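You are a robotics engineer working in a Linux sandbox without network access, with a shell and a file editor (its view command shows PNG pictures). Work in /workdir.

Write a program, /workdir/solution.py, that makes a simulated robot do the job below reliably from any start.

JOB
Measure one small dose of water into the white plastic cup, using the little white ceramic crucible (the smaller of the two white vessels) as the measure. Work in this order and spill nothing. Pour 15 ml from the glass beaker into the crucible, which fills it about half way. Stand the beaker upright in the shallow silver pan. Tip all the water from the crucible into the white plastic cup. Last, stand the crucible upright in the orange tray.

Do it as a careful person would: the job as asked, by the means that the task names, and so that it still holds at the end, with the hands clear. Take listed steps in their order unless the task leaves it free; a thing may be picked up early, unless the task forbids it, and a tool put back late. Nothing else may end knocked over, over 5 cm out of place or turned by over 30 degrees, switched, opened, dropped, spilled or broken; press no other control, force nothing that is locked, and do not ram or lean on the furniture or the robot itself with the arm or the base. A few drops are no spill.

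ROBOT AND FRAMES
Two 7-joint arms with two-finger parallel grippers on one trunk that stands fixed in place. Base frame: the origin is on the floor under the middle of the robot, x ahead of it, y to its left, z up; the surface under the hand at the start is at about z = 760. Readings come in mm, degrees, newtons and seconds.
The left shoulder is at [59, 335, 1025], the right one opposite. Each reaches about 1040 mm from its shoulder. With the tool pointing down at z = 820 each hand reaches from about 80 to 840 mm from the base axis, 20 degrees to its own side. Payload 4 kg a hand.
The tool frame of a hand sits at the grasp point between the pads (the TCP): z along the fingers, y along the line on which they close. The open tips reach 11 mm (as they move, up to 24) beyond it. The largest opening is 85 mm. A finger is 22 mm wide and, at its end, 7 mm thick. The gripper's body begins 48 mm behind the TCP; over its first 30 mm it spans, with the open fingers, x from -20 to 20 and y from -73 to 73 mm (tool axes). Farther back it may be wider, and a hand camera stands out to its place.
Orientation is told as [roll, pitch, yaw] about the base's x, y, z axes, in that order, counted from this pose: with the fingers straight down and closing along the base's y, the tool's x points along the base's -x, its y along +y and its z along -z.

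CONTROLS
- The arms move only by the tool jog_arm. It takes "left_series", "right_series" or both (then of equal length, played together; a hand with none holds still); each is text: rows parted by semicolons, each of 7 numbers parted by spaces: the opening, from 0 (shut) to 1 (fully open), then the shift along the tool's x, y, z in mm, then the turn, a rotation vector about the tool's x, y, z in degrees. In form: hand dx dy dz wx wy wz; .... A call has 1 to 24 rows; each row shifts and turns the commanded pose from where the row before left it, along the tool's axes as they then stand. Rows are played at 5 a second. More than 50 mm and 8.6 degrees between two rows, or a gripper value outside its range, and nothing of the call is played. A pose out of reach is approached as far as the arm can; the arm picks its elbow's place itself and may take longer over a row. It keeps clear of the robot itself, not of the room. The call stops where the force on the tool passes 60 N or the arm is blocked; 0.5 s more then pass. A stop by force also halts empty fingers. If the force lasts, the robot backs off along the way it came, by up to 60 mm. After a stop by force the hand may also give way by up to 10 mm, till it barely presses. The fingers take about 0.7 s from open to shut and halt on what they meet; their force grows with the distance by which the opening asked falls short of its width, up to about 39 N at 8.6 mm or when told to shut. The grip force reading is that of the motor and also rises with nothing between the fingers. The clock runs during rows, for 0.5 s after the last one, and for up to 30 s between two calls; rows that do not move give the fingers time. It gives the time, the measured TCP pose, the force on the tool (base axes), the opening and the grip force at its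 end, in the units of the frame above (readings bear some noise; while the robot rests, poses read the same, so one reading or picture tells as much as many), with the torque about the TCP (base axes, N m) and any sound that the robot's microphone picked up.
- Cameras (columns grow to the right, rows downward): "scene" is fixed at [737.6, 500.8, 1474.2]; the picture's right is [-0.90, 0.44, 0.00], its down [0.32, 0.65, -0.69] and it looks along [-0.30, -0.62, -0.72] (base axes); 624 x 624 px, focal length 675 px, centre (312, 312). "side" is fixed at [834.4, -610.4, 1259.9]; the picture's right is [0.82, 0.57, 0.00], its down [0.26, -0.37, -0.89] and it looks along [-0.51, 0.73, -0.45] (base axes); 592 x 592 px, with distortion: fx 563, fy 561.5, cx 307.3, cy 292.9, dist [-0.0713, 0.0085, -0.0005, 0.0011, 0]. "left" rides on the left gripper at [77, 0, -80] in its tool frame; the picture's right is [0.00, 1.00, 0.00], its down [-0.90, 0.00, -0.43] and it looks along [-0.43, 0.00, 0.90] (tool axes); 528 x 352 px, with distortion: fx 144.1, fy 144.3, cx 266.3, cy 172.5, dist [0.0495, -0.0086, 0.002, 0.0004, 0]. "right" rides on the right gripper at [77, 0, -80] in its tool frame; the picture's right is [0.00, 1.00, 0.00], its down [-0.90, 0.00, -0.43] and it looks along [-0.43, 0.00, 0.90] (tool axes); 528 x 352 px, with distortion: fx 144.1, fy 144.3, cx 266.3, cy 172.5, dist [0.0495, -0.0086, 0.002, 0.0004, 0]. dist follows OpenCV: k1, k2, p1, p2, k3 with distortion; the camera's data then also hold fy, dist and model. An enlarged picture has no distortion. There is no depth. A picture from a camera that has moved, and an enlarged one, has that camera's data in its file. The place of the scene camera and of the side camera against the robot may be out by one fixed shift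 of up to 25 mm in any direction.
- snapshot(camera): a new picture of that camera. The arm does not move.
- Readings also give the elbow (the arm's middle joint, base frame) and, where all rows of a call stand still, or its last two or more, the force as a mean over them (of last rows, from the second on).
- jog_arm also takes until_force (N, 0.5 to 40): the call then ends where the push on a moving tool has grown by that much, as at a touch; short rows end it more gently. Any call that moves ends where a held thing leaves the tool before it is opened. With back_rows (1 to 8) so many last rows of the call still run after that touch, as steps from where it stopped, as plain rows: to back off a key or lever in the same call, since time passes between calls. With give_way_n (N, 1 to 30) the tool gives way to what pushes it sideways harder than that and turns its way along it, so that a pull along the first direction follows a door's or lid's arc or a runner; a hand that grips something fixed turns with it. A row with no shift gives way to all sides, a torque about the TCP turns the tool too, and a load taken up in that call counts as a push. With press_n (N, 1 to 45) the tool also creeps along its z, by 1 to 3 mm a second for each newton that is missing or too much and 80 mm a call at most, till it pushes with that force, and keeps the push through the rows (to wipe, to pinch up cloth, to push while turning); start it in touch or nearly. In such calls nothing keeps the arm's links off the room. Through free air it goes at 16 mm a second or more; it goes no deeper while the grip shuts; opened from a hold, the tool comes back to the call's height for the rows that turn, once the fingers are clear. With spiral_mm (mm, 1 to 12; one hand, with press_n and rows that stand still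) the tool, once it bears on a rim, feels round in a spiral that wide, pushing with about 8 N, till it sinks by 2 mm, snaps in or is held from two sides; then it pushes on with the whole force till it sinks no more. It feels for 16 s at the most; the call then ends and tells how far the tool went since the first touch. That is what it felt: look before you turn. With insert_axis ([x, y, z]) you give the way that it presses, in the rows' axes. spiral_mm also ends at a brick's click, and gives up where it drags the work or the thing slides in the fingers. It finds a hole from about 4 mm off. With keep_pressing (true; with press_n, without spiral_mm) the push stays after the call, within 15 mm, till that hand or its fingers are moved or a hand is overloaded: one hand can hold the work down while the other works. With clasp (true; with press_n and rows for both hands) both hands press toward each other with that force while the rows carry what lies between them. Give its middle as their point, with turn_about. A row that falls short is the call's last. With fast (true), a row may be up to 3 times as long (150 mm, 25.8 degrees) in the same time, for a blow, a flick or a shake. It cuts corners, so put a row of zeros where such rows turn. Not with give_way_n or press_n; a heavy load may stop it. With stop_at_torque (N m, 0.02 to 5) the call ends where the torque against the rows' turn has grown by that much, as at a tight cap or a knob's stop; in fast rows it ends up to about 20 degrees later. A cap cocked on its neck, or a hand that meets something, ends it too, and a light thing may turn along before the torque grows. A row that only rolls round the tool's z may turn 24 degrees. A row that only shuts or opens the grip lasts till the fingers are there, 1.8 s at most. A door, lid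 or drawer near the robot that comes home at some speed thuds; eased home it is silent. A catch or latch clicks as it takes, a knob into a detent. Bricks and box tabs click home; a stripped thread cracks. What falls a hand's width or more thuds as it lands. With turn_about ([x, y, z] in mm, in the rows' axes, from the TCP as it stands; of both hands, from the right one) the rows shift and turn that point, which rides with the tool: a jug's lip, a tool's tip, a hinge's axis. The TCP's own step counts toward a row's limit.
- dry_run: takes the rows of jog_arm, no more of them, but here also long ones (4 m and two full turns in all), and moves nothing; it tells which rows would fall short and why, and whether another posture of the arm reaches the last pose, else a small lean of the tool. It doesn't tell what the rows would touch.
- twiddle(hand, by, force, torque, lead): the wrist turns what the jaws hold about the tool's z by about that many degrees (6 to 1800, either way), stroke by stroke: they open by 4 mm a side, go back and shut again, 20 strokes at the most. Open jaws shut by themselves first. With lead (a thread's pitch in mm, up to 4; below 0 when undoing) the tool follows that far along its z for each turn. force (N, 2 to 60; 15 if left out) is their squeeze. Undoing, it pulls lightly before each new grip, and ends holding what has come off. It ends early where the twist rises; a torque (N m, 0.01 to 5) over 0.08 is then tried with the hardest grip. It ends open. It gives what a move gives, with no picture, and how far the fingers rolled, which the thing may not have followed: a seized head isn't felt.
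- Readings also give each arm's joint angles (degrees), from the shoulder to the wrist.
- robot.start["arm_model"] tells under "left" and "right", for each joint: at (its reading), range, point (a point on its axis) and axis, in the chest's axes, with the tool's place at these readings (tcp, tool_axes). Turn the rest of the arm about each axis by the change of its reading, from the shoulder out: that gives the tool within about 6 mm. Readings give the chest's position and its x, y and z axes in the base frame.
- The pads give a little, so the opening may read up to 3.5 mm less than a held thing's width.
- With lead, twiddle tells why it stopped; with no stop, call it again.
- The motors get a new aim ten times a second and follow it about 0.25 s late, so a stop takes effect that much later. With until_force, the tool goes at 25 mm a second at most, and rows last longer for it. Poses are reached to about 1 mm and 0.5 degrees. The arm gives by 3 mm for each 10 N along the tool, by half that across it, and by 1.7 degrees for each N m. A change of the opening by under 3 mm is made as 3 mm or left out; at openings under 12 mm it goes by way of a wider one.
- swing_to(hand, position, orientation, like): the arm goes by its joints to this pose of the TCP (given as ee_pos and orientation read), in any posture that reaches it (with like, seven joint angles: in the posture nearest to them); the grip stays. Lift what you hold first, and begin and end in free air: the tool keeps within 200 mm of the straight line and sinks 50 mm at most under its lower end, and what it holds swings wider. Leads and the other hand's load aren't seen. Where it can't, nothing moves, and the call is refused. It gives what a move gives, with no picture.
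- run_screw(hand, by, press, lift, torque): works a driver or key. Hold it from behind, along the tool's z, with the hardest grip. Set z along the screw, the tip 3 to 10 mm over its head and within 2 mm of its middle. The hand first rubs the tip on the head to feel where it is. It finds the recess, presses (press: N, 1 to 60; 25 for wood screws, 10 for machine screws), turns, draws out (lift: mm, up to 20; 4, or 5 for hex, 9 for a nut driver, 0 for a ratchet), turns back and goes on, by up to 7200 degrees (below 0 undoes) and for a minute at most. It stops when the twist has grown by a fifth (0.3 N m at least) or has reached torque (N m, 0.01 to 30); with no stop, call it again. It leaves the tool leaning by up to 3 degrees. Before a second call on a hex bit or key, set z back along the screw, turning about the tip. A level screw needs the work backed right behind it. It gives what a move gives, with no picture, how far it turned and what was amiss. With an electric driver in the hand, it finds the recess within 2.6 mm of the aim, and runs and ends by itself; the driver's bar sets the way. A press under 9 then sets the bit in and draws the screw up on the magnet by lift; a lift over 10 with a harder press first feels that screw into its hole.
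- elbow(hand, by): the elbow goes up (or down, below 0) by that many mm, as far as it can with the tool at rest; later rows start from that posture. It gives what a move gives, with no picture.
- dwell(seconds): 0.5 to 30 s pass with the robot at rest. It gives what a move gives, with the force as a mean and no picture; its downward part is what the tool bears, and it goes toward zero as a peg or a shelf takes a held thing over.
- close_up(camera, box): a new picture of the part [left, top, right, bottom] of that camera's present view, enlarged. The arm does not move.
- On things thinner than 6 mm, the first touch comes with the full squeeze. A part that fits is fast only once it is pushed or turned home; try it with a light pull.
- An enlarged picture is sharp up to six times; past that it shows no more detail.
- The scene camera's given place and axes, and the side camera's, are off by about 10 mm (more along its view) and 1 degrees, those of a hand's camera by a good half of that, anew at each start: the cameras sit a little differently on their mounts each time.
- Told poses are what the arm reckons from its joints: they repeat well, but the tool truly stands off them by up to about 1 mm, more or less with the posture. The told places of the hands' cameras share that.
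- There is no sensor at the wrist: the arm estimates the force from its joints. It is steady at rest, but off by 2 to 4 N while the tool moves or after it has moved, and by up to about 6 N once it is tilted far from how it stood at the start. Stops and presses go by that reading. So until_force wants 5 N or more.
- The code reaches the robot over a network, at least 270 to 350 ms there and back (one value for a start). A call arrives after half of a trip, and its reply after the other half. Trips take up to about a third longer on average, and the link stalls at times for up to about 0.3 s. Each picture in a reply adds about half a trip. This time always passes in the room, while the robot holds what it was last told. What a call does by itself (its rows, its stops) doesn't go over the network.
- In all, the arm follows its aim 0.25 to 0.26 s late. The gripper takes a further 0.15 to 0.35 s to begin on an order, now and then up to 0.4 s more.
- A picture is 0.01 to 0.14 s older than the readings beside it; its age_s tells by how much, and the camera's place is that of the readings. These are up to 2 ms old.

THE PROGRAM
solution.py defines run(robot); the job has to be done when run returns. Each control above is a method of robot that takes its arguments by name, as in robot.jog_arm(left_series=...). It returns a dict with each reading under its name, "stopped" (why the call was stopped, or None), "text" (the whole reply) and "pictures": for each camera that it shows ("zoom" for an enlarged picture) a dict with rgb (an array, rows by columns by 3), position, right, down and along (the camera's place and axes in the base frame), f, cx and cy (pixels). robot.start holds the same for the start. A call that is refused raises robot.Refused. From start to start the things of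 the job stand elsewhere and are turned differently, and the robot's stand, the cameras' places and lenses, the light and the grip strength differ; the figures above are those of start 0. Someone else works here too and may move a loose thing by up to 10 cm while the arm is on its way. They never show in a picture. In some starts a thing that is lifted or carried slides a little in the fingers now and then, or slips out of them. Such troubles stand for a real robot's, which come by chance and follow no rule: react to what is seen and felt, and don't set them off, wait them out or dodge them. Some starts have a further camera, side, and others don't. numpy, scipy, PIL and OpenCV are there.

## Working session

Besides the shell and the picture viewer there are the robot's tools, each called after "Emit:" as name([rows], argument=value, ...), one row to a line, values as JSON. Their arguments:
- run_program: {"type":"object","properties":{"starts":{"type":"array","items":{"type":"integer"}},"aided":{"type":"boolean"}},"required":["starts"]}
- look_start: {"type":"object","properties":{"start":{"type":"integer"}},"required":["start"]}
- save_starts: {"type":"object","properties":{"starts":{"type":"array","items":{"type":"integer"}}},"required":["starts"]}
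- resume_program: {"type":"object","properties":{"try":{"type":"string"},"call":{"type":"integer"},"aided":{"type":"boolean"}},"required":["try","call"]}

Start 0 reads:
clock: 0.0
left_ee_pos: [406.8, 214.0, 1088.9]
left_orientation: [0.0, 0.0, 0.0]
left_wrist_force: [0.0, 0.0, 0.0]
left_moment: [0.0, 0.0, 0.0]
left_gripper_width: 85.1
left_finger_force: 0.1
left_joint angles: [-11.2, 9.9, -35.3, 89.7, 5.8, 82.2, 155.5]
left_elbow: [126.0, 349.9, 1439.9]
right_ee_pos: [425.2, -173.6, 1124.7]
right_orientation: [0.0, 0.1, 0.1]
right_wrist_force: [0.0, 0.0, 0.0]
right_moment: [0.0, 0.0, 0.0]
right_gripper_width: 85.1
right_finger_force: 0.0
right_joint angles: [-4.8, 14.7, -37.7, 78.1, 8.9, 90.2, 148.2]
right_elbow: [162.0, -345.1, 1433.2]
chest position: [-0.1, -0.1, 1024.7]
chest axes: [[1.0, 0.0, 0.0], [0.0, 1.0, 0.0], [0.0, 0.0, 1.0]]
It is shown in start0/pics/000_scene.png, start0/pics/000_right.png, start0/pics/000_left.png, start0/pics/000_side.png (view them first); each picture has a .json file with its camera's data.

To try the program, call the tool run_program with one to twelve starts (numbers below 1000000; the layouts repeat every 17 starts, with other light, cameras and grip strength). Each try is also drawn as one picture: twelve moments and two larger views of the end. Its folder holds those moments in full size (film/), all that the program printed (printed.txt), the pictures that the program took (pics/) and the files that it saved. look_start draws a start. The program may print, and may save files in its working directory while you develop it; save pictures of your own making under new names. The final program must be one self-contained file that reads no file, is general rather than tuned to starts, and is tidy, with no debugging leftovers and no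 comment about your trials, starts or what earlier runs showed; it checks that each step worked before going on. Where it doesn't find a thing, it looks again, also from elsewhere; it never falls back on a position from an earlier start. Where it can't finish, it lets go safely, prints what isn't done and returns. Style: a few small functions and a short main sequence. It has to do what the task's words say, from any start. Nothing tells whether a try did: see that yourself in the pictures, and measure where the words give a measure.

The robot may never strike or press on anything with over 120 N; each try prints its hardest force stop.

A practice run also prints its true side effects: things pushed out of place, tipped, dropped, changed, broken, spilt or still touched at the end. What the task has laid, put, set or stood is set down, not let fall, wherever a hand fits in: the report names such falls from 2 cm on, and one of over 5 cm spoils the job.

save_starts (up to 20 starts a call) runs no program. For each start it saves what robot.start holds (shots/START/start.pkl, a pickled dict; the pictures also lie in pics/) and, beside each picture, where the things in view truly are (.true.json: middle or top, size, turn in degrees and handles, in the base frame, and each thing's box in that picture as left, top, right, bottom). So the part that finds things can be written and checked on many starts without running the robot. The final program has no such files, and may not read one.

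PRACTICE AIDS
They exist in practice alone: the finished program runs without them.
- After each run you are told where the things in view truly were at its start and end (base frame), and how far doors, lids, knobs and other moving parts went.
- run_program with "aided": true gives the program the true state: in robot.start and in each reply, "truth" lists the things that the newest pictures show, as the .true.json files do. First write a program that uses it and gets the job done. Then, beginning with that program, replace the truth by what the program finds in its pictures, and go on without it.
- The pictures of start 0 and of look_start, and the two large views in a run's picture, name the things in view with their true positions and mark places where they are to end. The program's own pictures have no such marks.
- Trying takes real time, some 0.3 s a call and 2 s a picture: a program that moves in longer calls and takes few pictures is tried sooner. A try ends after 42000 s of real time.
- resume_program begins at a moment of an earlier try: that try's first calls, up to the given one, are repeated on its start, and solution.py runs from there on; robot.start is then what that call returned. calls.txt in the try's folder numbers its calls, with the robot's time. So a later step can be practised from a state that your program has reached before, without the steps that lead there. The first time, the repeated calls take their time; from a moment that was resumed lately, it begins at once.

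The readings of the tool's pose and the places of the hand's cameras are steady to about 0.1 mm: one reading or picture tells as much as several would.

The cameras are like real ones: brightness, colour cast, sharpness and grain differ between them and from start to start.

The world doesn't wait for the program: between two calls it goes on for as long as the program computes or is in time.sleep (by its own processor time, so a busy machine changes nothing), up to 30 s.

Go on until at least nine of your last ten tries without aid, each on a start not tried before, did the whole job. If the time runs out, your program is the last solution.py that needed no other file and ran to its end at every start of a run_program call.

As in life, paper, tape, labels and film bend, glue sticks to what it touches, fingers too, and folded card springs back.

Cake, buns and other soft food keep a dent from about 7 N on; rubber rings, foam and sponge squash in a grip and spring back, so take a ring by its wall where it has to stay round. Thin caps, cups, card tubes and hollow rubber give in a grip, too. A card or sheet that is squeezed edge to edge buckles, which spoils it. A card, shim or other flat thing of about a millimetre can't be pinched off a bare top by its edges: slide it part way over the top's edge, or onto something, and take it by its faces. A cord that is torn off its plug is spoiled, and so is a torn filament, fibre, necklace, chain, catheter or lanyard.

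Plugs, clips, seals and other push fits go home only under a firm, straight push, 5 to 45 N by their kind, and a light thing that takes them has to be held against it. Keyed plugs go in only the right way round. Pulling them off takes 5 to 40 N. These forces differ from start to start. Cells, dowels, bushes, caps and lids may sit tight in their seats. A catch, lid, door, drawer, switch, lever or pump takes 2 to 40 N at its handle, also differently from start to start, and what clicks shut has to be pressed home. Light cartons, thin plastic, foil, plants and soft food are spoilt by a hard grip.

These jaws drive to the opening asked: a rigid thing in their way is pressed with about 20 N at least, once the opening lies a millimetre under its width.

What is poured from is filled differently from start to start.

```bash
cd /workdir; ls -laR . | head -60; cat start0/pics/*.json; nproc; free -g; python3 -V
```

```text
.:
total 16
drwxr-xr-x  4 agent agent 4096 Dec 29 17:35 .
drwxr-xr-x 22 root  root  4096 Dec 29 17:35 ..
drwxr-xr-x  2 agent agent 4096 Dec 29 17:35 pics
drwxr-xr-x  3 agent agent 4096 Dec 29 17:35 start0

./pics:
total 8
drwxr-xr-x 2 agent agent 4096 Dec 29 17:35 .
drwxr-xr-x 4 agent agent 4096 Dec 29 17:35 ..

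./start0:
total 12
drwxr-xr-x 3 agent agent 4096 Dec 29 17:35 .
drwxr-xr-x 4 agent agent 4096 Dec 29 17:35 ..
drwxr-xr-x 2 agent agent 4096 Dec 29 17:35 pics

./start0/pics:
total 1448
drwxr-xr-x 2 agent agent   4096 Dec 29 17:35 .
drwxr-xr-x 3 agent agent   4096 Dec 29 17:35 ..
-rw-r--r-- 1 agent agent    271 Jan  1  1970 000_left.json
-rw-r--r-- 1 agent agent 222218 Jan  1  1970 000_left.png
-rw-r--r-- 1 agent agent    269 Jan  1  1970 000_right.json
-rw-r--r-- 1 agent agent 268978 Jan  1  1970 000_right.png
-rw-r--r-- 1 agent agent    195 Jan  1  1970 000_scene.json
-rw-r--r-- 1 agent agent 467509 Jan  1  1970 000_scene.png
-rw-r--r-- 1 agent agent    274 Jan  1  1970 000_side.json
-rw-r--r-- 1 agent agent 490617 Jan  1  1970 000_side.png
{"position": [330.2, 214.0, 1168.5], "right": [0.0006, 1.0, -0.0001], "down": [0.9029, -0.0005, 0.4299], "along": [0.4299, -0.0003, -0.9029], "f": 144.1, "cx": 266.3, "cy": 172.5, "fy": 144.3, "dist": [0.0495, -0.0086, 0.002, 0.0004, 0], "model": "radial", "age_s": 0.12}{"position": [348.5, -173.9, 1204.0], "right": [-0.001, 1.0, 0.0005], "down": [0.9035, 0.0007, 0.4286], "along": [0.4286, 0.0009, -0.9035], "f": 144.1, "cx": 266.3, "cy": 172.5, "fy": 144.3, "dist": [0.0495, -0.0086, 0.002, 0.0004, 0], "model": "radial", "age_s": 0.13}{"position": [737.6, 500.8, 1474.2], "right": [-0.8992, 0.4375, 0.0], "down": [0.317, 0.6515, -0.6893], "along": [-0.3015, -0.6198, -0.7245], "f": 675.0, "cx": 312.0, "cy": 312.0, "age_s": 0.109}{"position": [834.4, -610.4, 1259.9], "right": [0.8203, 0.5719, 0.0], "down": [0.2584, -0.3707, -0.8921], "along": [-0.5102, 0.7318, -0.4518], "f": 563.0, "cx": 307.3, "cy": 292.9, "fy": 561.5, "dist": [-0.0713, 0.0085, -0.0005, 0.0011, 0], "model": "radial", "age_s": 0.11}2
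               total        used        free      shared  buff/cache   available
Mem:               3           0           3           0           0           3
Swap:              0           0           0
Python 3.13.15
```

View /workdir/start0/pics/000_scene.png

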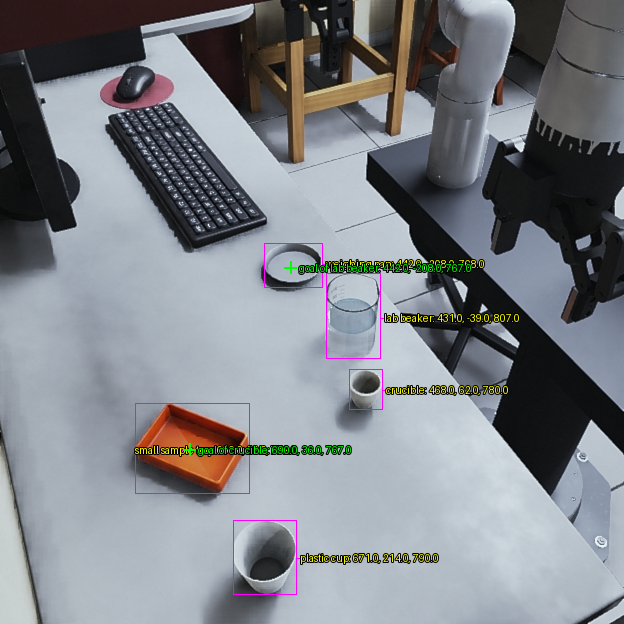

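View /workdir/start0/pics/000_side.png

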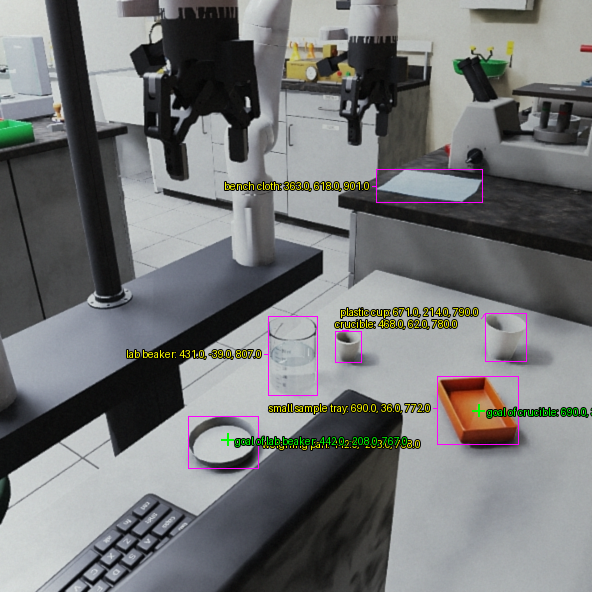

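View /workdir/start0/pics/000_left.png

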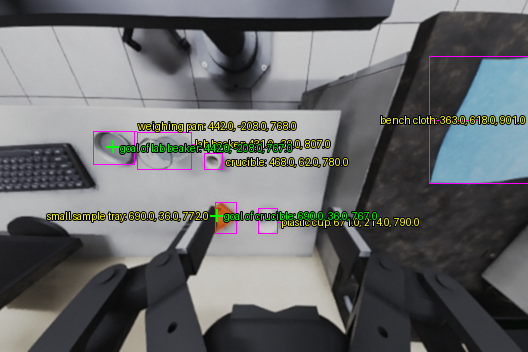

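View /workdir/start0/pics/000_right.png

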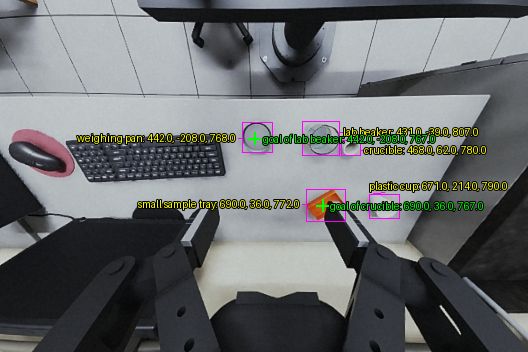

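Emit:
save_starts(starts=[0,1,2,3,4,5,6,7,8,9,10,11,12,13,14,15,16,17,18,19])

```text
shots/0: start.pkl, pics/000_scene.true.json, pics/000_right.true.json, pics/000_left.true.json, pics/000_side.true.json
shots/1: start.pkl, pics/000_scene.true.json, pics/000_right.true.json, pics/000_left.true.json, pics/000_side.true.json
shots/2: start.pkl, pics/000_scene.true.json, pics/000_right.true.json, pics/000_left.true.json, pics/000_side.true.json
shots/3: start.pkl, pics/000_scene.true.json, pics/000_right.true.json, pics/000_left.true.json, pics/000_side.true.json
shots/4: start.pkl, pics/000_scene.true.json, pics/000_right.true.json, pics/000_left.true.json, pics/000_side.true.json
shots/5: start.pkl, pics/000_scene.true.json, pics/000_right.true.json, pics/000_left.true.json, pics/000_side.true.json
shots/6: start.pkl, pics/000_scene.true.json, pics/000_right.true.json, pics/000_left.true.json, pics/000_side.true.json
shots/7: start.pkl, pics/000_scene.true.json, pics/000_right.true.json, pics/000_left.true.json, pics/000_side.true.json
shots/8: start.pkl, pics/000_scene.true.json, pics/000_right.true.json, pics/000_left.true.json, pics/000_side.true.json
shots/9: start.pkl, pics/000_scene.true.json, pics/000_right.true.json, pics/000_left.true.json, pics/000_side.true.json
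shots/10: start.pkl, pics/000_scene.true.json, pics/000_right.true.json, pics/000_left.true.json, pics/000_side.true.json
shots/11: start.pkl, pics/000_scene.true.json, pics/000_right.true.json, pics/000_left.true.json, pics/000_side.true.json
shots/12: start.pkl, pics/000_scene.true.json, pics/000_right.true.json, pics/000_left.true.json, pics/000_side.true.json
shots/13: start.pkl, pics/000_scene.true.json, pics/000_right.true.json, pics/000_left.true.json, pics/000_side.true.json
shots/14: start.pkl, pics/000_scene.true.json, pics/000_right.true.json, pics/000_left.true.json, pics/000_side.true.json
shots/15: start.pkl, pics/000_scene.true.json, pics/000_right.true.json, pics/000_left.true.json, pics/000_side.true.json
shots/16: start.pkl, pics/000_scene.true.json, pics/000_right.true.json, pics/000_left.true.json, pics/000_side.true.json
shots/17: start.pkl, pics/000_scene.true.json, pics/000_right.true.json, pics/000_left.true.json, pics/000_side.true.json
shots/18: start.pkl, pics/000_scene.true.json, pics/000_right.true.json, pics/000_left.true.json, pics/000_side.true.json
shots/19: start.pkl, pics/000_scene.true.json, pics/000_right.true.json, pics/000_left.true.json, pics/000_side.true.json
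```

```bash
cd /workdir; ls shots/0/pics; cat shots/0/pics/000_scene.true.json; echo; python3 -c "
import pickle
d=pickle.load(open('shots/0/start.pkl','rb'))
for k,v in d.items():
    if k=='pictures':
        for c,p in v.items(): print(c,{a:(b if a!='rgb' else b.shape) for a,b in p.items()})
    else: print(k,repr(v))
"; pip list 2>/dev/null; which gcc g++
```

```text
000_left.json
000_left.png
000_left.true.json
000_right.json
000_right.png
000_right.true.json
000_scene.json
000_scene.png
000_scene.true.json
000_side.json
000_side.png
000_side.true.json
{"time_s": 0.0, "things": [{"name": "lab beaker", "centre": [431.0, -39.0, 807.0], "size": [75.0, 71.0, 95.0], "yaw": 10.0, "tilt": 0, "foot_top_z": [760.0, 855.0], "box": [326, 273, 380, 358]}, {"name": "crucible", "centre": [468.0, 62.0, 780.0], "size": [42.0, 42.0, 40.0], "yaw": -9.0, "tilt": 0, "foot_top_z": [760.0, 800.0], "box": [349, 369, 382, 409]}, {"name": "weighing pan", "centre": [442.0, -208.0, 768.0], "size": [90.0, 90.0, 15.0], "yaw": -159.0, "tilt": 0, "foot_top_z": [760.0, 775.0], "box": [264, 243, 322, 287]}, {"name": "plastic cup", "centre": [671.0, 214.0, 790.0], "size": [64.0, 62.0, 61.0], "yaw": 135.0, "tilt": 0, "foot_top_z": [760.0, 821.0], "box": [233, 520, 296, 594]}, {"name": "small sample tray", "centre": [690.0, 36.0, 772.0], "size": [115.0, 75.0, 24.0], "yaw": -50.0, "tilt": 0, "foot_top_z": [760.0, 784.0], "box": [135, 403, 249, 493]}, {"name": "bench cloth", "centre": [363.0, 618.0, 901.0], "corners": [[469.0, 532.0, 901.0], [447.0, 728.0, 901.0], [250.0, 707.0, 901.0], [271.0, 511.0, 901.0]], "top_z": 902.0, "own_corners": [[250.0, 707.0, 901.0], [271.0, 511.0, 901.0], [469.0, 532.0, 901.0], [447.0, 728.0, 901.0]], "lies_open": 1.0}]}
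stopped None
text 'clock: 0.0\nleft_ee_pos: [406.8, 214.0, 1088.9]\nleft_orientation: [0.0, 0.0, 0.0]\nleft_wrist_force: [0.0, 0.0, 0.0]\nleft_moment: [0.0, 0.0, 0.0]\nleft_gripper_width: 85.1\nleft_finger_force: 0.1\nleft_joint angles: [-11.2, 9.9, -35.3, 89.7, 5.8, 82.2, 155.5]\nleft_elbow: [126.0, 349.9, 1439.9]\nright_ee_pos: [425.2, -173.6, 1124.7]\nright_orientation: [0.0, 0.1, 0.1]\nright_wrist_force: [0.0, 0.0, 0.0]\nright_moment: [0.0, 0.0, 0.0]\nright_gripper_width: 85.1\nright_finger_force: 0.0\nright_joint angles: [-4.8, 14.7, -37.7, 78.1, 8.9, 90.2, 148.2]\nright_elbow: [162.0, -345.1, 1433.2]\nchest position: [-0.1, -0.1, 1024.7]\nchest axes: [[1.0, 0.0, 0.0], [0.0, 1.0, 0.0], [0.0, 0.0, 1.0]]'
clock 0.0
left_ee_pos [406.8, 214.0, 1088.9]
left_orientation [0.0, 0.0, 0.0]
left_wrist_force [0.0, 0.0, 0.0]
left_moment [0.0, 0.0, 0.0]
left_gripper_width 85.1
left_finger_force 0.1
left_joint angles [-11.2, 9.9, -35.3, 89.7, 5.8, 82.2, 155.5]
left_elbow [126.0, 349.9, 1439.9]
right_ee_pos [425.2, -173.6, 1124.7]
right_orientation [0.0, 0.1, 0.1]
right_wrist_force [0.0, 0.0, 0.0]
right_moment [0.0, 0.0, 0.0]
right_gripper_width 85.1
right_finger_force 0.0
right_joint angles [-4.8, 14.7, -37.7, 78.1, 8.9, 90.2, 148.2]
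right_elbow [162.0, -345.1, 1433.2]
chest position [-0.1, -0.1, 1024.7]
chest axes [[1.0, 0.0, 0.0], [0.0, 1.0, 0.0], [0.0, 0.0, 1.0]]
scene {'position': array([ 737.6,  500.8, 1474.2]), 'right': array([-0.8992,  0.4375,  0.    ]), 'down': array([ 0.317 ,  0.6515, -0.6893]), 'along': array([-0.3015, -0.6198, -0.7245]), 'f': 675.0, 'cx': 312.0, 'cy': 312.0, 'age_s': 0.109, 'rgb': (624, 624, 3)}
right {'position': array([ 348.5, -173.9, 1204. ]), 'right': array([-1.e-03,  1.e+00,  5.e-04]), 'down': array([9.035e-01, 7.000e-04, 4.286e-01]), 'along': array([ 4.286e-01,  9.000e-04, -9.035e-01]), 'f': 144.1, 'cx': 266.3, 'cy': 172.5, 'fy': 144.3, 'dist': array([ 0.0495, -0.0086,  0.002 ,  0.0004,  0.    ]), 'model': 'radial', 'age_s': 0.13, 'rgb': (352, 528, 3)}
left {'position': array([ 330.2,  214. , 1168.5]), 'right': array([ 6.e-04,  1.e+00, -1.e-04]), 'down': array([ 9.029e-01, -5.000e-04,  4.299e-01]), 'along': array([ 4.299e-01, -3.000e-04, -9.029e-01]), 'f': 144.1, 'cx': 266.3, 'cy': 172.5, 'fy': 144.3, 'dist': array([ 0.0495, -0.0086,  0.002 ,  0.0004,  0.    ]), 'model': 'radial', 'age_s': 0.12, 'rgb': (352, 528, 3)}
side {'position': array([ 834.4, -610.4, 1259.9]), 'right': array([0.8203, 0.5719, 0.    ]), 'down': array([ 0.2584, -0.3707, -0.8921]), 'along': array([-0.5102,  0.7318, -0.4518]), 'f': 563.0, 'cx': 307.3, 'cy': 292.9, 'fy': 561.5, 'dist': array([-0.0713,  0.0085, -0.0005,  0.0011,  0.    ]), 'model': 'radial', 'age_s': 0.11, 'rgb': (592, 592, 3)}
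arm_model {'left': {'at': [-11.17, 9.88, -35.35, 89.67, 5.75, 82.25, 155.47], 'range': [[-175.0, 175.0], [-126.0, 126.0], [-175.0, 175.0], [2.0, 145.0], [-175.0, 175.0], [-117.0, 117.0], [-175.0, 175.0]], 'point': [[60.0, 330.0, -128.4], [59.0, 335.3, 0.0], [93.1, 348.5, 207.3], [126.0, 349.7, 415.2], [311.3, 258.1, 387.8], [406.7, 214.3, 373.6], [406.7, 214.2, 206.1]], 'axis': [[0.0, 0.0, -1.0], [-0.1937, 0.9811, 0.0], [0.1683, 0.0332, 0.9852], [0.4011, 0.9106, -0.0992], [0.9014, -0.4117, -0.1343], [0.4154, 0.9096, 0.0001], [0.0006, -0.0002, -1.0]], 'slides': [False, False, False, False, False, False, False], 'tcp': [406.8, 214.1, 64.1], 'tool_axes': [[-1.0, 0.0003, -0.0006], [0.0003, 1.0, -0.0002], [0.0006, -0.0002, -1.0]]}, 'right': {'at': [-4.82, 14.73, -37.66, 78.13, 8.88, 90.15, 148.2], 'range': [[-175.0, 175.0], [-126.0, 126.0], [-175.0, 175.0], [2.0, 145.0], [-175.0, 175.0], [-117.0, 117.0], [-175.0, 175.0]], 'point': [[60.0, -330.0, -128.4], [59.5, -335.4, 0.0], [112.3, -346.2, 203.5], [162.3, -345.4, 407.9], [335.9, -229.9, 409.3], [425.8, -173.8, 409.5], [425.5, -173.5, 242.1]], 'axis': [[0.0, 0.0, 1.0], [0.084, 0.9965, 0.0], [-0.2534, 0.0214, -0.9671], [-0.5222, 0.8385, 0.1553], [-0.849, -0.5284, -0.0019], [-0.5284, 0.849, 0.001], [0.0012, -0.0005, 1.0]], 'slides': [False, False, False, False, False, False, False], 'tcp': [425.3, -173.5, 100.0], 'tool_axes': [[-1.0, -0.0016, 0.0012], [-0.0016, 1.0, 0.0005], [-0.0012, 0.0005, -1.0]]}}which: no gcc in (/usr/local/sbin:/usr/local/bin:/usr/sbin:/usr/bin:/sbin:/bin)
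which: no g++ in (/usr/local/sbin:/usr/local/bin:/usr/sbin:/usr/bin:/sbin:/bin)
```

```bash
cd /workdir; cat > lst.py <<'E'
import pickle,json,glob
for s in range(20):
    d=pickle.load(open(f'shots/{s}/start.pkl','rb'))
    th={}
    for f in glob.glob(f'shots/{s}/pics/*.true.json'):
        j=json.load(open(f))
        for t in (j if isinstance(j,list) else j['things']):
            th[t['name']]=t
    print(s,list(d['pictures']),d['pictures']['scene']['position'],d['pictures']['scene']['f'],d['left_ee_pos'],d['right_ee_pos'],d['pictures']['left']['f'],d['pictures']['left']['rgb'].shape)
    for n,t in sorted(th.items()): print('    ',n,{k:v for k,v in t.items() if k not in('name','box')})
E
python3 lst.py
```

```text
0 ['scene', 'right', 'left', 'side'] [ 737.6  500.8 1474.2] 675.0 [406.8, 214.0, 1088.9] [425.2, -173.6, 1124.7] 144.1 (352, 528, 3)
     bench cloth {'centre': [363.0, 618.0, 901.0], 'corners': [[469.0, 532.0, 901.0], [447.0, 728.0, 901.0], [250.0, 707.0, 901.0], [271.0, 511.0, 901.0]], 'top_z': 902.0, 'own_corners': [[250.0, 707.0, 901.0], [271.0, 511.0, 901.0], [469.0, 532.0, 901.0], [447.0, 728.0, 901.0]], 'lies_open': 1.0}
     crucible {'centre': [468.0, 62.0, 780.0], 'size': [42.0, 42.0, 40.0], 'yaw': -9.0, 'tilt': 0, 'foot_top_z': [760.0, 800.0]}
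     lab beaker {'centre': [431.0, -39.0, 807.0], 'size': [75.0, 71.0, 95.0], 'yaw': 10.0, 'tilt': 0, 'foot_top_z': [760.0, 855.0]}
     plastic cup {'centre': [671.0, 214.0, 790.0], 'size': [64.0, 62.0, 61.0], 'yaw': 135.0, 'tilt': 0, 'foot_top_z': [760.0, 821.0]}
     small sample tray {'centre': [690.0, 36.0, 772.0], 'size': [115.0, 75.0, 24.0], 'yaw': -50.0, 'tilt': 0, 'foot_top_z': [760.0, 784.0]}
     weighing pan {'centre': [442.0, -208.0, 768.0], 'size': [90.0, 90.0, 15.0], 'yaw': -159.0, 'tilt': 0, 'foot_top_z': [760.0, 775.0]}
1 ['scene', 'right', 'left', 'side'] [ 416.6 -624.7 1448.6] 666.8 [419.4, 189.2, 1105.3] [415.3, -197.0, 1154.4] 144.1 (352, 528, 3)
     crucible {'centre': [551.0, 53.0, 780.0], 'size': [42.0, 42.0, 40.0], 'yaw': 98.0, 'tilt': 0, 'foot_top_z': [760.0, 800.0]}
     lab beaker {'centre': [416.0, -220.0, 807.0], 'size': [75.0, 71.0, 95.0], 'yaw': 20.0, 'tilt': 0, 'foot_top_z': [760.0, 855.0]}
     plastic cup {'centre': [501.0, 136.0, 790.0], 'size': [64.0, 62.0, 61.0], 'yaw': -7.0, 'tilt': 0, 'foot_top_z': [760.0, 821.0]}
     small sample tray {'centre': [700.0, 166.0, 772.0], 'size': [115.0, 75.0, 24.0], 'yaw': 37.0, 'tilt': 0, 'foot_top_z': [760.0, 784.0]}
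     weighing pan {'centre': [577.0, -135.0, 768.0], 'size': [90.0, 90.0, 15.0], 'yaw': 111.0, 'tilt': 0, 'foot_top_z': [760.0, 775.0]}
2 ['scene', 'right', 'left', 'side'] [ 596.8  660.5 1426.9] 715.2 [432.7, 155.0, 1112.9] [422.5, -182.5, 1109.6] 144.1 (352, 528, 3)
     crucible {'centre': [721.0, -17.0, 780.0], 'size': [42.0, 42.0, 40.0], 'yaw': 0.0, 'tilt': 0, 'foot_top_z': [760.0, 800.0]}
     lab beaker {'centre': [505.0, -203.0, 807.0], 'size': [75.0, 71.0, 95.0], 'yaw': -172.0, 'tilt': 0, 'foot_top_z': [760.0, 855.0]}
     plastic cup {'centre': [488.0, 58.0, 790.0], 'size': [64.0, 62.0, 61.0], 'yaw': 89.0, 'tilt': 0, 'foot_top_z': [760.0, 821.0]}
     small sample tray {'centre': [533.0, 239.0, 772.0], 'size': [115.0, 75.0, 24.0], 'yaw': 159.0, 'tilt': 0, 'foot_top_z': [760.0, 784.0]}
     weighing pan {'centre': [705.0, -127.0, 768.0], 'size': [90.0, 90.0, 15.0], 'yaw': -46.0, 'tilt': 0, 'foot_top_z': [760.0, 775.0]}
3 ['scene', 'right', 'left', 'side'] [ 773.6  523.5 1514.1] 766.2 [418.6, 191.4, 1139.9] [404.3, -218.8, 1153.7] 144.1 (352, 528, 3)
     crucible {'centre': [476.0, 27.0, 780.0], 'size': [42.0, 42.0, 40.0], 'yaw': -104.0, 'tilt': 0, 'foot_top_z': [760.0, 800.0]}
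     lab beaker {'centre': [551.0, -182.0, 807.0], 'size': [75.0, 71.0, 95.0], 'yaw': 88.0, 'tilt': 0, 'foot_top_z': [760.0, 855.0]}
     plastic cup {'centre': [550.0, 12.0, 790.0], 'size': [64.0, 62.0, 61.0], 'yaw': 9.0, 'tilt': 0, 'foot_top_z': [760.0, 821.0]}
     small sample tray {'centre': [697.0, 167.0, 772.0], 'size': [115.0, 75.0, 24.0], 'yaw': 112.0, 'tilt': 0, 'foot_top_z': [760.0, 784.0]}
     weighing pan {'centre': [771.0, -107.0, 768.0], 'size': [90.0, 90.0, 15.0], 'yaw': -173.0, 'tilt': 0, 'foot_top_z': [760.0, 775.0]}
4 ['scene', 'right', 'left', 'side'] [ 491.5  592.1 1553. ] 788.1 [390.2, 244.0, 1140.8] [444.1, -120.0, 1126.5] 144.1 (352, 528, 3)
     bench cloth {'centre': [363.0, 618.0, 901.0], 'corners': [[469.0, 532.0, 901.0], [447.0, 728.0, 901.0], [250.0, 707.0, 901.0], [272.0, 511.0, 901.0]], 'top_z': 902.0, 'own_corners': [[250.0, 707.0, 901.0], [272.0, 511.0, 901.0], [469.0, 532.0, 901.0], [447.0, 728.0, 901.0]], 'lies_open': 1.0}
     crucible {'centre': [541.0, 134.0, 780.0], 'size': [42.0, 42.0, 40.0], 'yaw': 166.0, 'tilt': 0, 'foot_top_z': [760.0, 800.0]}
     lab beaker {'centre': [596.0, -82.0, 807.0], 'size': [75.0, 71.0, 95.0], 'yaw': -175.0, 'tilt': 0, 'foot_top_z': [760.0, 855.0]}
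     plastic cup {'centre': [482.0, 252.0, 790.0], 'size': [64.0, 62.0, 61.0], 'yaw': -115.0, 'tilt': 0, 'foot_top_z': [760.0, 821.0]}
     small sample tray {'centre': [389.0, 117.0, 772.0], 'size': [115.0, 75.0, 24.0], 'yaw': 164.0, 'tilt': 0, 'foot_top_z': [760.0, 784.0]}
     weighing pan {'centre': [597.0, -211.0, 768.0], 'size': [90.0, 90.0, 15.0], 'yaw': -148.0, 'tilt': 0, 'foot_top_z': [760.0, 775.0]}
5 ['scene', 'right', 'left', 'side'] [ 521.2  644.  1375.7] 605.8 [439.6, 134.5, 1087.6] [472.4, -268.2, 1064.0] 144.1 (352, 528, 3)
     crucible {'centre': [507.0, -17.0, 780.0], 'size': [42.0, 42.0, 40.0], 'yaw': -70.0, 'tilt': 0, 'foot_top_z': [760.0, 800.0]}
     keyboard {'centre': [560.0, -590.0, 773.0], 'size': [440.0, 135.0, 26.0], 'yaw': -87.0, 'tilt': 0, 'foot_top_z': [760.0, 786.0]}
     lab beaker {'centre': [526.0, -266.0, 807.0], 'size': [75.0, 71.0, 95.0], 'yaw': -176.0, 'tilt': 0, 'foot_top_z': [760.0, 855.0]}
     plastic cup {'centre': [599.0, 56.0, 790.0], 'size': [64.0, 62.0, 61.0], 'yaw': -52.0, 'tilt': 0, 'foot_top_z': [760.0, 821.0]}
     small sample tray {'centre': [790.0, 191.0, 772.0], 'size': [115.0, 75.0, 24.0], 'yaw': -45.0, 'tilt': 0, 'foot_top_z': [760.0, 784.0]}
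     weighing pan {'centre': [778.0, -131.0, 768.0], 'size': [90.0, 90.0, 15.0], 'yaw': 67.0, 'tilt': 0, 'foot_top_z': [760.0, 775.0]}
6 ['scene', 'right', 'left', 'side'] [ 482.6 -699.5 1354.2] 640.4 [440.7, 132.1, 1122.4] [400.9, -224.9, 1143.8] 144.1 (352, 528, 3)
     crucible {'centre': [381.0, -86.0, 780.0], 'size': [42.0, 42.0, 40.0], 'yaw': -133.0, 'tilt': 0, 'foot_top_z': [760.0, 800.0]}
     lab beaker {'centre': [391.0, 9.0, 807.0], 'size': [75.0, 71.0, 95.0], 'yaw': 99.0, 'tilt': 0, 'foot_top_z': [760.0, 855.0]}
     plastic cup {'centre': [628.0, 268.0, 790.0], 'size': [64.0, 62.0, 61.0], 'yaw': 68.0, 'tilt': 0, 'foot_top_z': [760.0, 821.0]}
     small sample tray {'centre': [617.0, -18.0, 772.0], 'size': [115.0, 75.0, 24.0], 'yaw': 124.0, 'tilt': 0, 'foot_top_z': [760.0, 784.0]}
     weighing pan {'centre': [657.0, -168.0, 768.0], 'size': [90.0, 90.0, 15.0], 'yaw': -101.0, 'tilt': 0, 'foot_top_z': [760.0, 775.0]}
7 ['scene', 'right', 'left', 'side'] [ 748.1  470.1 1542.3] 792.7 [427.8, 168.5, 1057.7] [427.9, -168.2, 1118.8] 144.1 (352, 528, 3)
     crucible {'centre': [530.0, -98.0, 780.0], 'size': [42.0, 42.0, 40.0], 'yaw': -114.0, 'tilt': 0, 'foot_top_z': [760.0, 800.0]}
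     lab beaker {'centre': [436.0, -189.0, 807.0], 'size': [75.0, 71.0, 95.0], 'yaw': 119.0, 'tilt': 0, 'foot_top_z': [760.0, 855.0]}
     plastic cup {'centre': [469.0, 277.0, 790.0], 'size': [64.0, 62.0, 61.0], 'yaw': 21.0, 'tilt': 0, 'foot_top_z': [760.0, 821.0]}
     small sample tray {'centre': [672.0, 128.0, 772.0], 'size': [115.0, 75.0, 24.0], 'yaw': -139.0, 'tilt': 0, 'foot_top_z': [760.0, 784.0]}
     weighing pan {'centre': [568.0, -215.0, 768.0], 'size': [90.0, 90.0, 15.0], 'yaw': 93.0, 'tilt': 0, 'foot_top_z': [760.0, 775.0]}
8 ['scene', 'right', 'left', 'side'] [ 625.   747.5 1854.5] 857.2 [367.7, 79.3, 1160.2] [392.7, -239.6, 1133.5] 144.1 (352, 528, 3)
     crucible {'centre': [393.0, -153.0, 780.0], 'size': [42.0, 42.0, 40.0], 'yaw': 52.0, 'tilt': 0, 'foot_top_z': [760.0, 800.0]}
     lab beaker {'centre': [564.0, -225.0, 807.0], 'size': [75.0, 71.0, 95.0], 'yaw': -127.0, 'tilt': 0, 'foot_top_z': [760.0, 855.0]}
     plastic cup {'centre': [431.0, 29.0, 790.0], 'size': [64.0, 62.0, 61.0], 'yaw': -162.0, 'tilt': 0, 'foot_top_z': [760.0, 821.0]}
     small sample tray {'centre': [515.0, 296.0, 772.0], 'size': [115.0, 75.0, 24.0], 'yaw': -133.0, 'tilt': 0, 'foot_top_z': [760.0, 784.0]}
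     weighing pan {'centre': [611.0, -65.0, 768.0], 'size': [90.0, 90.0, 15.0], 'yaw': -57.0, 'tilt': 0, 'foot_top_z': [760.0, 775.0]}
9 ['scene', 'right', 'left', 'side'] [ 733.6  661.4 1381.9] 721.3 [358.7, 112.5, 1151.9] [416.5, -196.0, 1114.5] 144.1 (352, 528, 3)
     crucible {'centre': [459.0, -98.0, 780.0], 'size': [42.0, 42.0, 40.0], 'yaw': -78.0, 'tilt': 0, 'foot_top_z': [760.0, 800.0]}
     lab beaker {'centre': [485.0, -241.0, 807.0], 'size': [75.0, 71.0, 95.0], 'yaw': 4.0, 'tilt': 0, 'foot_top_z': [760.0, 855.0]}
     plastic cup {'centre': [690.0, 252.0, 790.0], 'size': [64.0, 62.0, 61.0], 'yaw': -122.0, 'tilt': 0, 'foot_top_z': [760.0, 821.0]}
     small sample tray {'centre': [792.0, 128.0, 772.0], 'size': [115.0, 75.0, 24.0], 'yaw': 146.0, 'tilt': 0, 'foot_top_z': [760.0, 784.0]}
     weighing pan {'centre': [692.0, -53.0, 768.0], 'size': [90.0, 90.0, 15.0], 'yaw': 137.0, 'tilt': 0, 'foot_top_z': [760.0, 775.0]}
10 ['scene', 'right', 'left', 'side'] [ 765.7  496.  1522. ] 720.2 [502.6, 206.2, 1052.6] [442.9, -122.4, 1080.8] 144.1 (352, 528, 3)
     crucible {'centre': [425.0, -8.0, 780.0], 'size': [42.0, 42.0, 40.0], 'yaw': -40.0, 'tilt': 0, 'foot_top_z': [760.0, 800.0]}
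     lab beaker {'centre': [547.0, -175.0, 807.0], 'size': [75.0, 71.0, 95.0], 'yaw': 74.0, 'tilt': 0, 'foot_top_z': [760.0, 855.0]}
     plastic cup {'centre': [518.0, 226.0, 790.0], 'size': [64.0, 62.0, 61.0], 'yaw': 88.0, 'tilt': 0, 'foot_top_z': [760.0, 821.0]}
     small sample tray {'centre': [689.0, 139.0, 772.0], 'size': [115.0, 75.0, 24.0], 'yaw': -154.0, 'tilt': 0, 'foot_top_z': [760.0, 784.0]}
     weighing pan {'centre': [757.0, -28.0, 768.0], 'size': [90.0, 90.0, 15.0], 'yaw': 95.0, 'tilt': 0, 'foot_top_z': [760.0, 775.0]}
11 ['scene', 'right', 'left', 'side'] [ 767.5  452.2 1606.2] 832.4 [475.3, 263.8, 1058.2] [449.4, -96.4, 1101.9] 144.1 (352, 528, 3)
     bench cloth {'centre': [363.0, 618.0, 901.0], 'corners': [[469.0, 532.0, 901.0], [447.0, 728.0, 901.0], [250.0, 707.0, 901.0], [272.0, 511.0, 901.0]], 'top_z': 902.0, 'own_corners': [[250.0, 707.0, 901.0], [272.0, 511.0, 901.0], [469.0, 532.0, 901.0], [447.0, 728.0, 901.0]], 'lies_open': 1.0}
     crucible {'centre': [580.0, 193.0, 780.0], 'size': [42.0, 42.0, 40.0], 'yaw': -62.0, 'tilt': 0, 'foot_top_z': [760.0, 800.0]}
     lab beaker {'centre': [436.0, 27.0, 807.0], 'size': [75.0, 71.0, 95.0], 'yaw': 117.0, 'tilt': 0, 'foot_top_z': [760.0, 855.0]}
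     plastic cup {'centre': [534.0, 300.0, 790.0], 'size': [64.0, 62.0, 61.0], 'yaw': -2.0, 'tilt': 0, 'foot_top_z': [760.0, 821.0]}
     small sample tray {'centre': [692.0, 130.0, 772.0], 'size': [115.0, 75.0, 24.0], 'yaw': 36.0, 'tilt': 0, 'foot_top_z': [760.0, 784.0]}
     weighing pan {'centre': [652.0, -200.0, 768.0], 'size': [90.0, 90.0, 15.0], 'yaw': -178.0, 'tilt': 0, 'foot_top_z': [760.0, 775.0]}
12 ['scene', 'right', 'left', 'side'] [ 594.9  822.9 1677.9] 857.2 [415.9, 195.9, 1137.3] [423.1, -180.3, 1145.1] 144.1 (352, 528, 3)
     crucible {'centre': [495.0, -29.0, 780.0], 'size': [42.0, 42.0, 40.0], 'yaw': 40.0, 'tilt': 0, 'foot_top_z': [760.0, 800.0]}
     lab beaker {'centre': [532.0, 71.0, 807.0], 'size': [75.0, 71.0, 95.0], 'yaw': 77.0, 'tilt': 0, 'foot_top_z': [760.0, 855.0]}
     plastic cup {'centre': [432.0, 147.0, 790.0], 'size': [64.0, 62.0, 61.0], 'yaw': -147.0, 'tilt': 0, 'foot_top_z': [760.0, 821.0]}
     small sample tray {'centre': [686.0, 129.0, 772.0], 'size': [115.0, 75.0, 24.0], 'yaw': -100.0, 'tilt': 0, 'foot_top_z': [760.0, 784.0]}
     weighing pan {'centre': [643.0, -196.0, 768.0], 'size': [90.0, 90.0, 15.0], 'yaw': 110.0, 'tilt': 0, 'foot_top_z': [760.0, 775.0]}
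13 ['scene', 'right', 'left', 'side'] [ 319.2 -624.9 1380.3] 791.1 [431.3, 159.0, 1142.9] [352.6, -131.2, 1154.7] 144.1 (352, 528, 3)
     crucible {'centre': [410.0, 39.0, 780.0], 'size': [42.0, 42.0, 40.0], 'yaw': 121.0, 'tilt': 0, 'foot_top_z': [760.0, 800.0]}
     lab beaker {'centre': [435.0, -117.0, 807.0], 'size': [75.0, 71.0, 95.0], 'yaw': 19.0, 'tilt': 0, 'foot_top_z': [760.0, 855.0]}
     plastic cup {'centre': [492.0, 96.0, 790.0], 'size': [64.0, 62.0, 61.0], 'yaw': 74.0, 'tilt': 0, 'foot_top_z': [760.0, 821.0]}
     small sample tray {'centre': [607.0, 50.0, 772.0], 'size': [115.0, 75.0, 24.0], 'yaw': -116.0, 'tilt': 0, 'foot_top_z': [760.0, 784.0]}
     weighing pan {'centre': [550.0, -166.0, 768.0], 'size': [90.0, 90.0, 15.0], 'yaw': -9.0, 'tilt': 0, 'foot_top_z': [760.0, 775.0]}
14 ['scene', 'right', 'left', 'side'] [ 644.   382.4 1564.6] 857.2 [425.7, 173.6, 1102.2] [424.3, -177.3, 1069.7] 144.1 (352, 528, 3)
     crucible {'centre': [395.0, -175.0, 780.0], 'size': [42.0, 42.0, 40.0], 'yaw': 130.0, 'tilt': 0, 'foot_top_z': [760.0, 800.0]}
     lab beaker {'centre': [392.0, -64.0, 807.0], 'size': [75.0, 71.0, 95.0], 'yaw': 12.0, 'tilt': 0, 'foot_top_z': [760.0, 855.0]}
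     plastic cup {'centre': [390.0, 45.0, 790.0], 'size': [64.0, 62.0, 61.0], 'yaw': -22.0, 'tilt': 0, 'foot_top_z': [760.0, 821.0]}
     small sample tray {'centre': [580.0, 171.0, 772.0], 'size': [115.0, 75.0, 24.0], 'yaw': 78.0, 'tilt': 0, 'foot_top_z': [760.0, 784.0]}
     weighing pan {'centre': [595.0, 10.0, 768.0], 'size': [90.0, 90.0, 15.0], 'yaw': 103.0, 'tilt': 0, 'foot_top_z': [760.0, 775.0]}
15 ['scene', 'right', 'left', 'side'] [ 475.2  706.9 1426.7] 810.9 [364.4, 92.4, 1149.0] [395.0, -236.2, 1152.5] 144.1 (352, 528, 3)
     crucible {'centre': [490.0, -95.0, 780.0], 'size': [42.0, 42.0, 40.0], 'yaw': 114.0, 'tilt': 0, 'foot_top_z': [760.0, 800.0]}
     lab beaker {'centre': [636.0, -234.0, 807.0], 'size': [75.0, 71.0, 95.0], 'yaw': -9.0, 'tilt': 0, 'foot_top_z': [760.0, 855.0]}
     plastic cup {'centre': [550.0, 240.0, 790.0], 'size': [64.0, 62.0, 61.0], 'yaw': -15.0, 'tilt': 0, 'foot_top_z': [760.0, 821.0]}
     small sample tray {'centre': [626.0, -76.0, 772.0], 'size': [115.0, 75.0, 24.0], 'yaw': -35.0, 'tilt': 0, 'foot_top_z': [760.0, 784.0]}
     weighing pan {'centre': [764.0, -253.0, 768.0], 'size': [90.0, 90.0, 15.0], 'yaw': -112.0, 'tilt': 0, 'foot_top_z': [760.0, 775.0]}
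16 ['scene', 'right', 'left', 'side'] [ 152.7 -588.3 1407.3] 621.6 [367.3, 81.5, 1152.3] [390.8, -240.7, 1156.8] 144.1 (352, 528, 3)
     crucible {'centre': [422.0, -178.0, 780.0], 'size': [42.0, 42.0, 40.0], 'yaw': -82.0, 'tilt': 0, 'foot_top_z': [760.0, 800.0]}
     lab beaker {'centre': [687.0, -222.0, 807.0], 'size': [75.0, 71.0, 95.0], 'yaw': -48.0, 'tilt': 0, 'foot_top_z': [760.0, 855.0]}
     plastic cup {'centre': [521.0, 110.0, 790.0], 'size': [64.0, 62.0, 61.0], 'yaw': 137.0, 'tilt': 0, 'foot_top_z': [760.0, 821.0]}
     small sample tray {'centre': [737.0, -9.0, 772.0], 'size': [115.0, 75.0, 24.0], 'yaw': 1.0, 'tilt': 0, 'foot_top_z': [760.0, 784.0]}
     weighing pan {'centre': [573.0, -171.0, 768.0], 'size': [90.0, 90.0, 15.0], 'yaw': -173.0, 'tilt': 0, 'foot_top_z': [760.0, 775.0]}
17 ['scene', 'right', 'left', 'side'] [ 694.  -954.9 1504.8] 857.2 [485.1, 243.2, 1057.3] [430.8, -161.7, 1087.5] 144.1 (352, 528, 3)
     bench cloth {'centre': [363.0, 618.0, 901.0], 'corners': [[469.0, 532.0, 901.0], [447.0, 728.0, 901.0], [250.0, 707.0, 901.0], [271.0, 511.0, 901.0]], 'top_z': 902.0, 'own_corners': [[250.0, 707.0, 901.0], [271.0, 511.0, 901.0], [469.0, 532.0, 901.0], [447.0, 728.0, 901.0]], 'lies_open': 1.0}
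     crucible {'centre': [468.0, 62.0, 780.0], 'size': [42.0, 42.0, 40.0], 'yaw': -9.0, 'tilt': 0, 'foot_top_z': [760.0, 800.0]}
     lab beaker {'centre': [431.0, -39.0, 807.0], 'size': [75.0, 71.0, 95.0], 'yaw': 10.0, 'tilt': 0, 'foot_top_z': [760.0, 855.0]}
     plastic cup {'centre': [671.0, 214.0, 790.0], 'size': [64.0, 62.0, 61.0], 'yaw': 135.0, 'tilt': 0, 'foot_top_z': [760.0, 821.0]}
     small sample tray {'centre': [690.0, 36.0, 772.0], 'size': [115.0, 75.0, 24.0], 'yaw': -50.0, 'tilt': 0, 'foot_top_z': [760.0, 784.0]}
     weighing pan {'centre': [442.0, -208.0, 768.0], 'size': [90.0, 90.0, 15.0], 'yaw': -159.0, 'tilt': 0, 'foot_top_z': [760.0, 775.0]}
18 ['scene', 'right', 'left', 'side'] [ 695.6  607.7 1370.8] 740.3 [414.7, 198.4, 1160.1] [433.9, -152.4, 1110.1] 144.1 (352, 528, 3)
     crucible {'centre': [551.0, 53.0, 780.0], 'size': [42.0, 42.0, 40.0], 'yaw': 98.0, 'tilt': 0, 'foot_top_z': [760.0, 800.0]}
     lab beaker {'centre': [416.0, -220.0, 807.0], 'size': [75.0, 71.0, 95.0], 'yaw': 20.0, 'tilt': 0, 'foot_top_z': [760.0, 855.0]}
     plastic cup {'centre': [501.0, 136.0, 790.0], 'size': [64.0, 62.0, 61.0], 'yaw': -7.0, 'tilt': 0, 'foot_top_z': [760.0, 821.0]}
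     small sample tray {'centre': [700.0, 166.0, 772.0], 'size': [115.0, 75.0, 24.0], 'yaw': 37.0, 'tilt': 0, 'foot_top_z': [760.0, 784.0]}
     weighing pan {'centre': [577.0, -135.0, 768.0], 'size': [90.0, 90.0, 15.0], 'yaw': 111.0, 'tilt': 0, 'foot_top_z': [760.0, 775.0]}
19 ['scene', 'right', 'left', 'side'] [ 761.5  435.8 1597.1] 683.6 [411.4, 205.6, 1107.3] [409.1, -209.9, 1159.2] 144.1 (352, 528, 3)
     crucible {'centre': [721.0, -17.0, 780.0], 'size': [42.0, 42.0, 40.0], 'yaw': 0.0, 'tilt': 0, 'foot_top_z': [760.0, 800.0]}
     lab beaker {'centre': [505.0, -203.0, 807.0], 'size': [75.0, 71.0, 95.0], 'yaw': -172.0, 'tilt': 0, 'foot_top_z': [760.0, 855.0]}
     plastic cup {'centre': [488.0, 58.0, 790.0], 'size': [64.0, 62.0, 61.0], 'yaw': 89.0, 'tilt': 0, 'foot_top_z': [760.0, 821.0]}
     small sample tray {'centre': [533.0, 239.0, 772.0], 'size': [115.0, 75.0, 24.0], 'yaw': 159.0, 'tilt': 0, 'foot_top_z': [760.0, 784.0]}
     weighing pan {'centre': [705.0, -127.0, 768.0], 'size': [90.0, 90.0, 15.0], 'yaw': -46.0, 'tilt': 0, 'foot_top_z': [760.0, 775.0]}
```

```bash
cd /workdir; cat > mont.py <<'E'
import pickle,numpy as np,cv2,sys
def mont(ims,cols,sz=None):
    if sz: ims=[cv2.resize(i,sz,interpolation=cv2.INTER_AREA if i.shape[1]>sz[0] else cv2.INTER_CUBIC) for i in ims]
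    while len(ims)%cols: ims.append(np.zeros_like(ims[0]))
    return np.vstack([np.hstack(ims[i:i+cols]) for i in range(0,len(ims),cols)])
if __name__=='__main__':
    for cam,sz in(('scene',(400,400)),('side',(400,400)),('right',(528,352))):
        ims=[]
        for s in range(20):
            d=pickle.load(open(f'shots/{s}/start.pkl','rb'))
            im=d['pictures'][cam]['rgb'][...,::-1].copy()
            cv2.putText(im,str(s),(5,30),0,1,(0,255,255),2)
            ims.append(im)
        cv2.imwrite(f'/tmp/m_{cam}.jpg',mont(ims,5 if cam!='right' else 4,sz))
E
python3 mont.py; python3 -c "
import cv2,scipy,numpy,PIL;print(cv2.__version__,scipy.__version__,numpy.__version__)
import pkgutil;print([m.name for m in pkgutil.iter_modules() if 'site-packages' in str(m.module_finder)])"
```

```text
4.12.0 1.16.1 2.3.5
['OpenGL', 'PIL', 'absl', 'etils', 'fsspec', 'glfw', 'importlib_resources', 'mujoco', 'numpy', 'scipy', 'typing_extensions', 'zipp']
```

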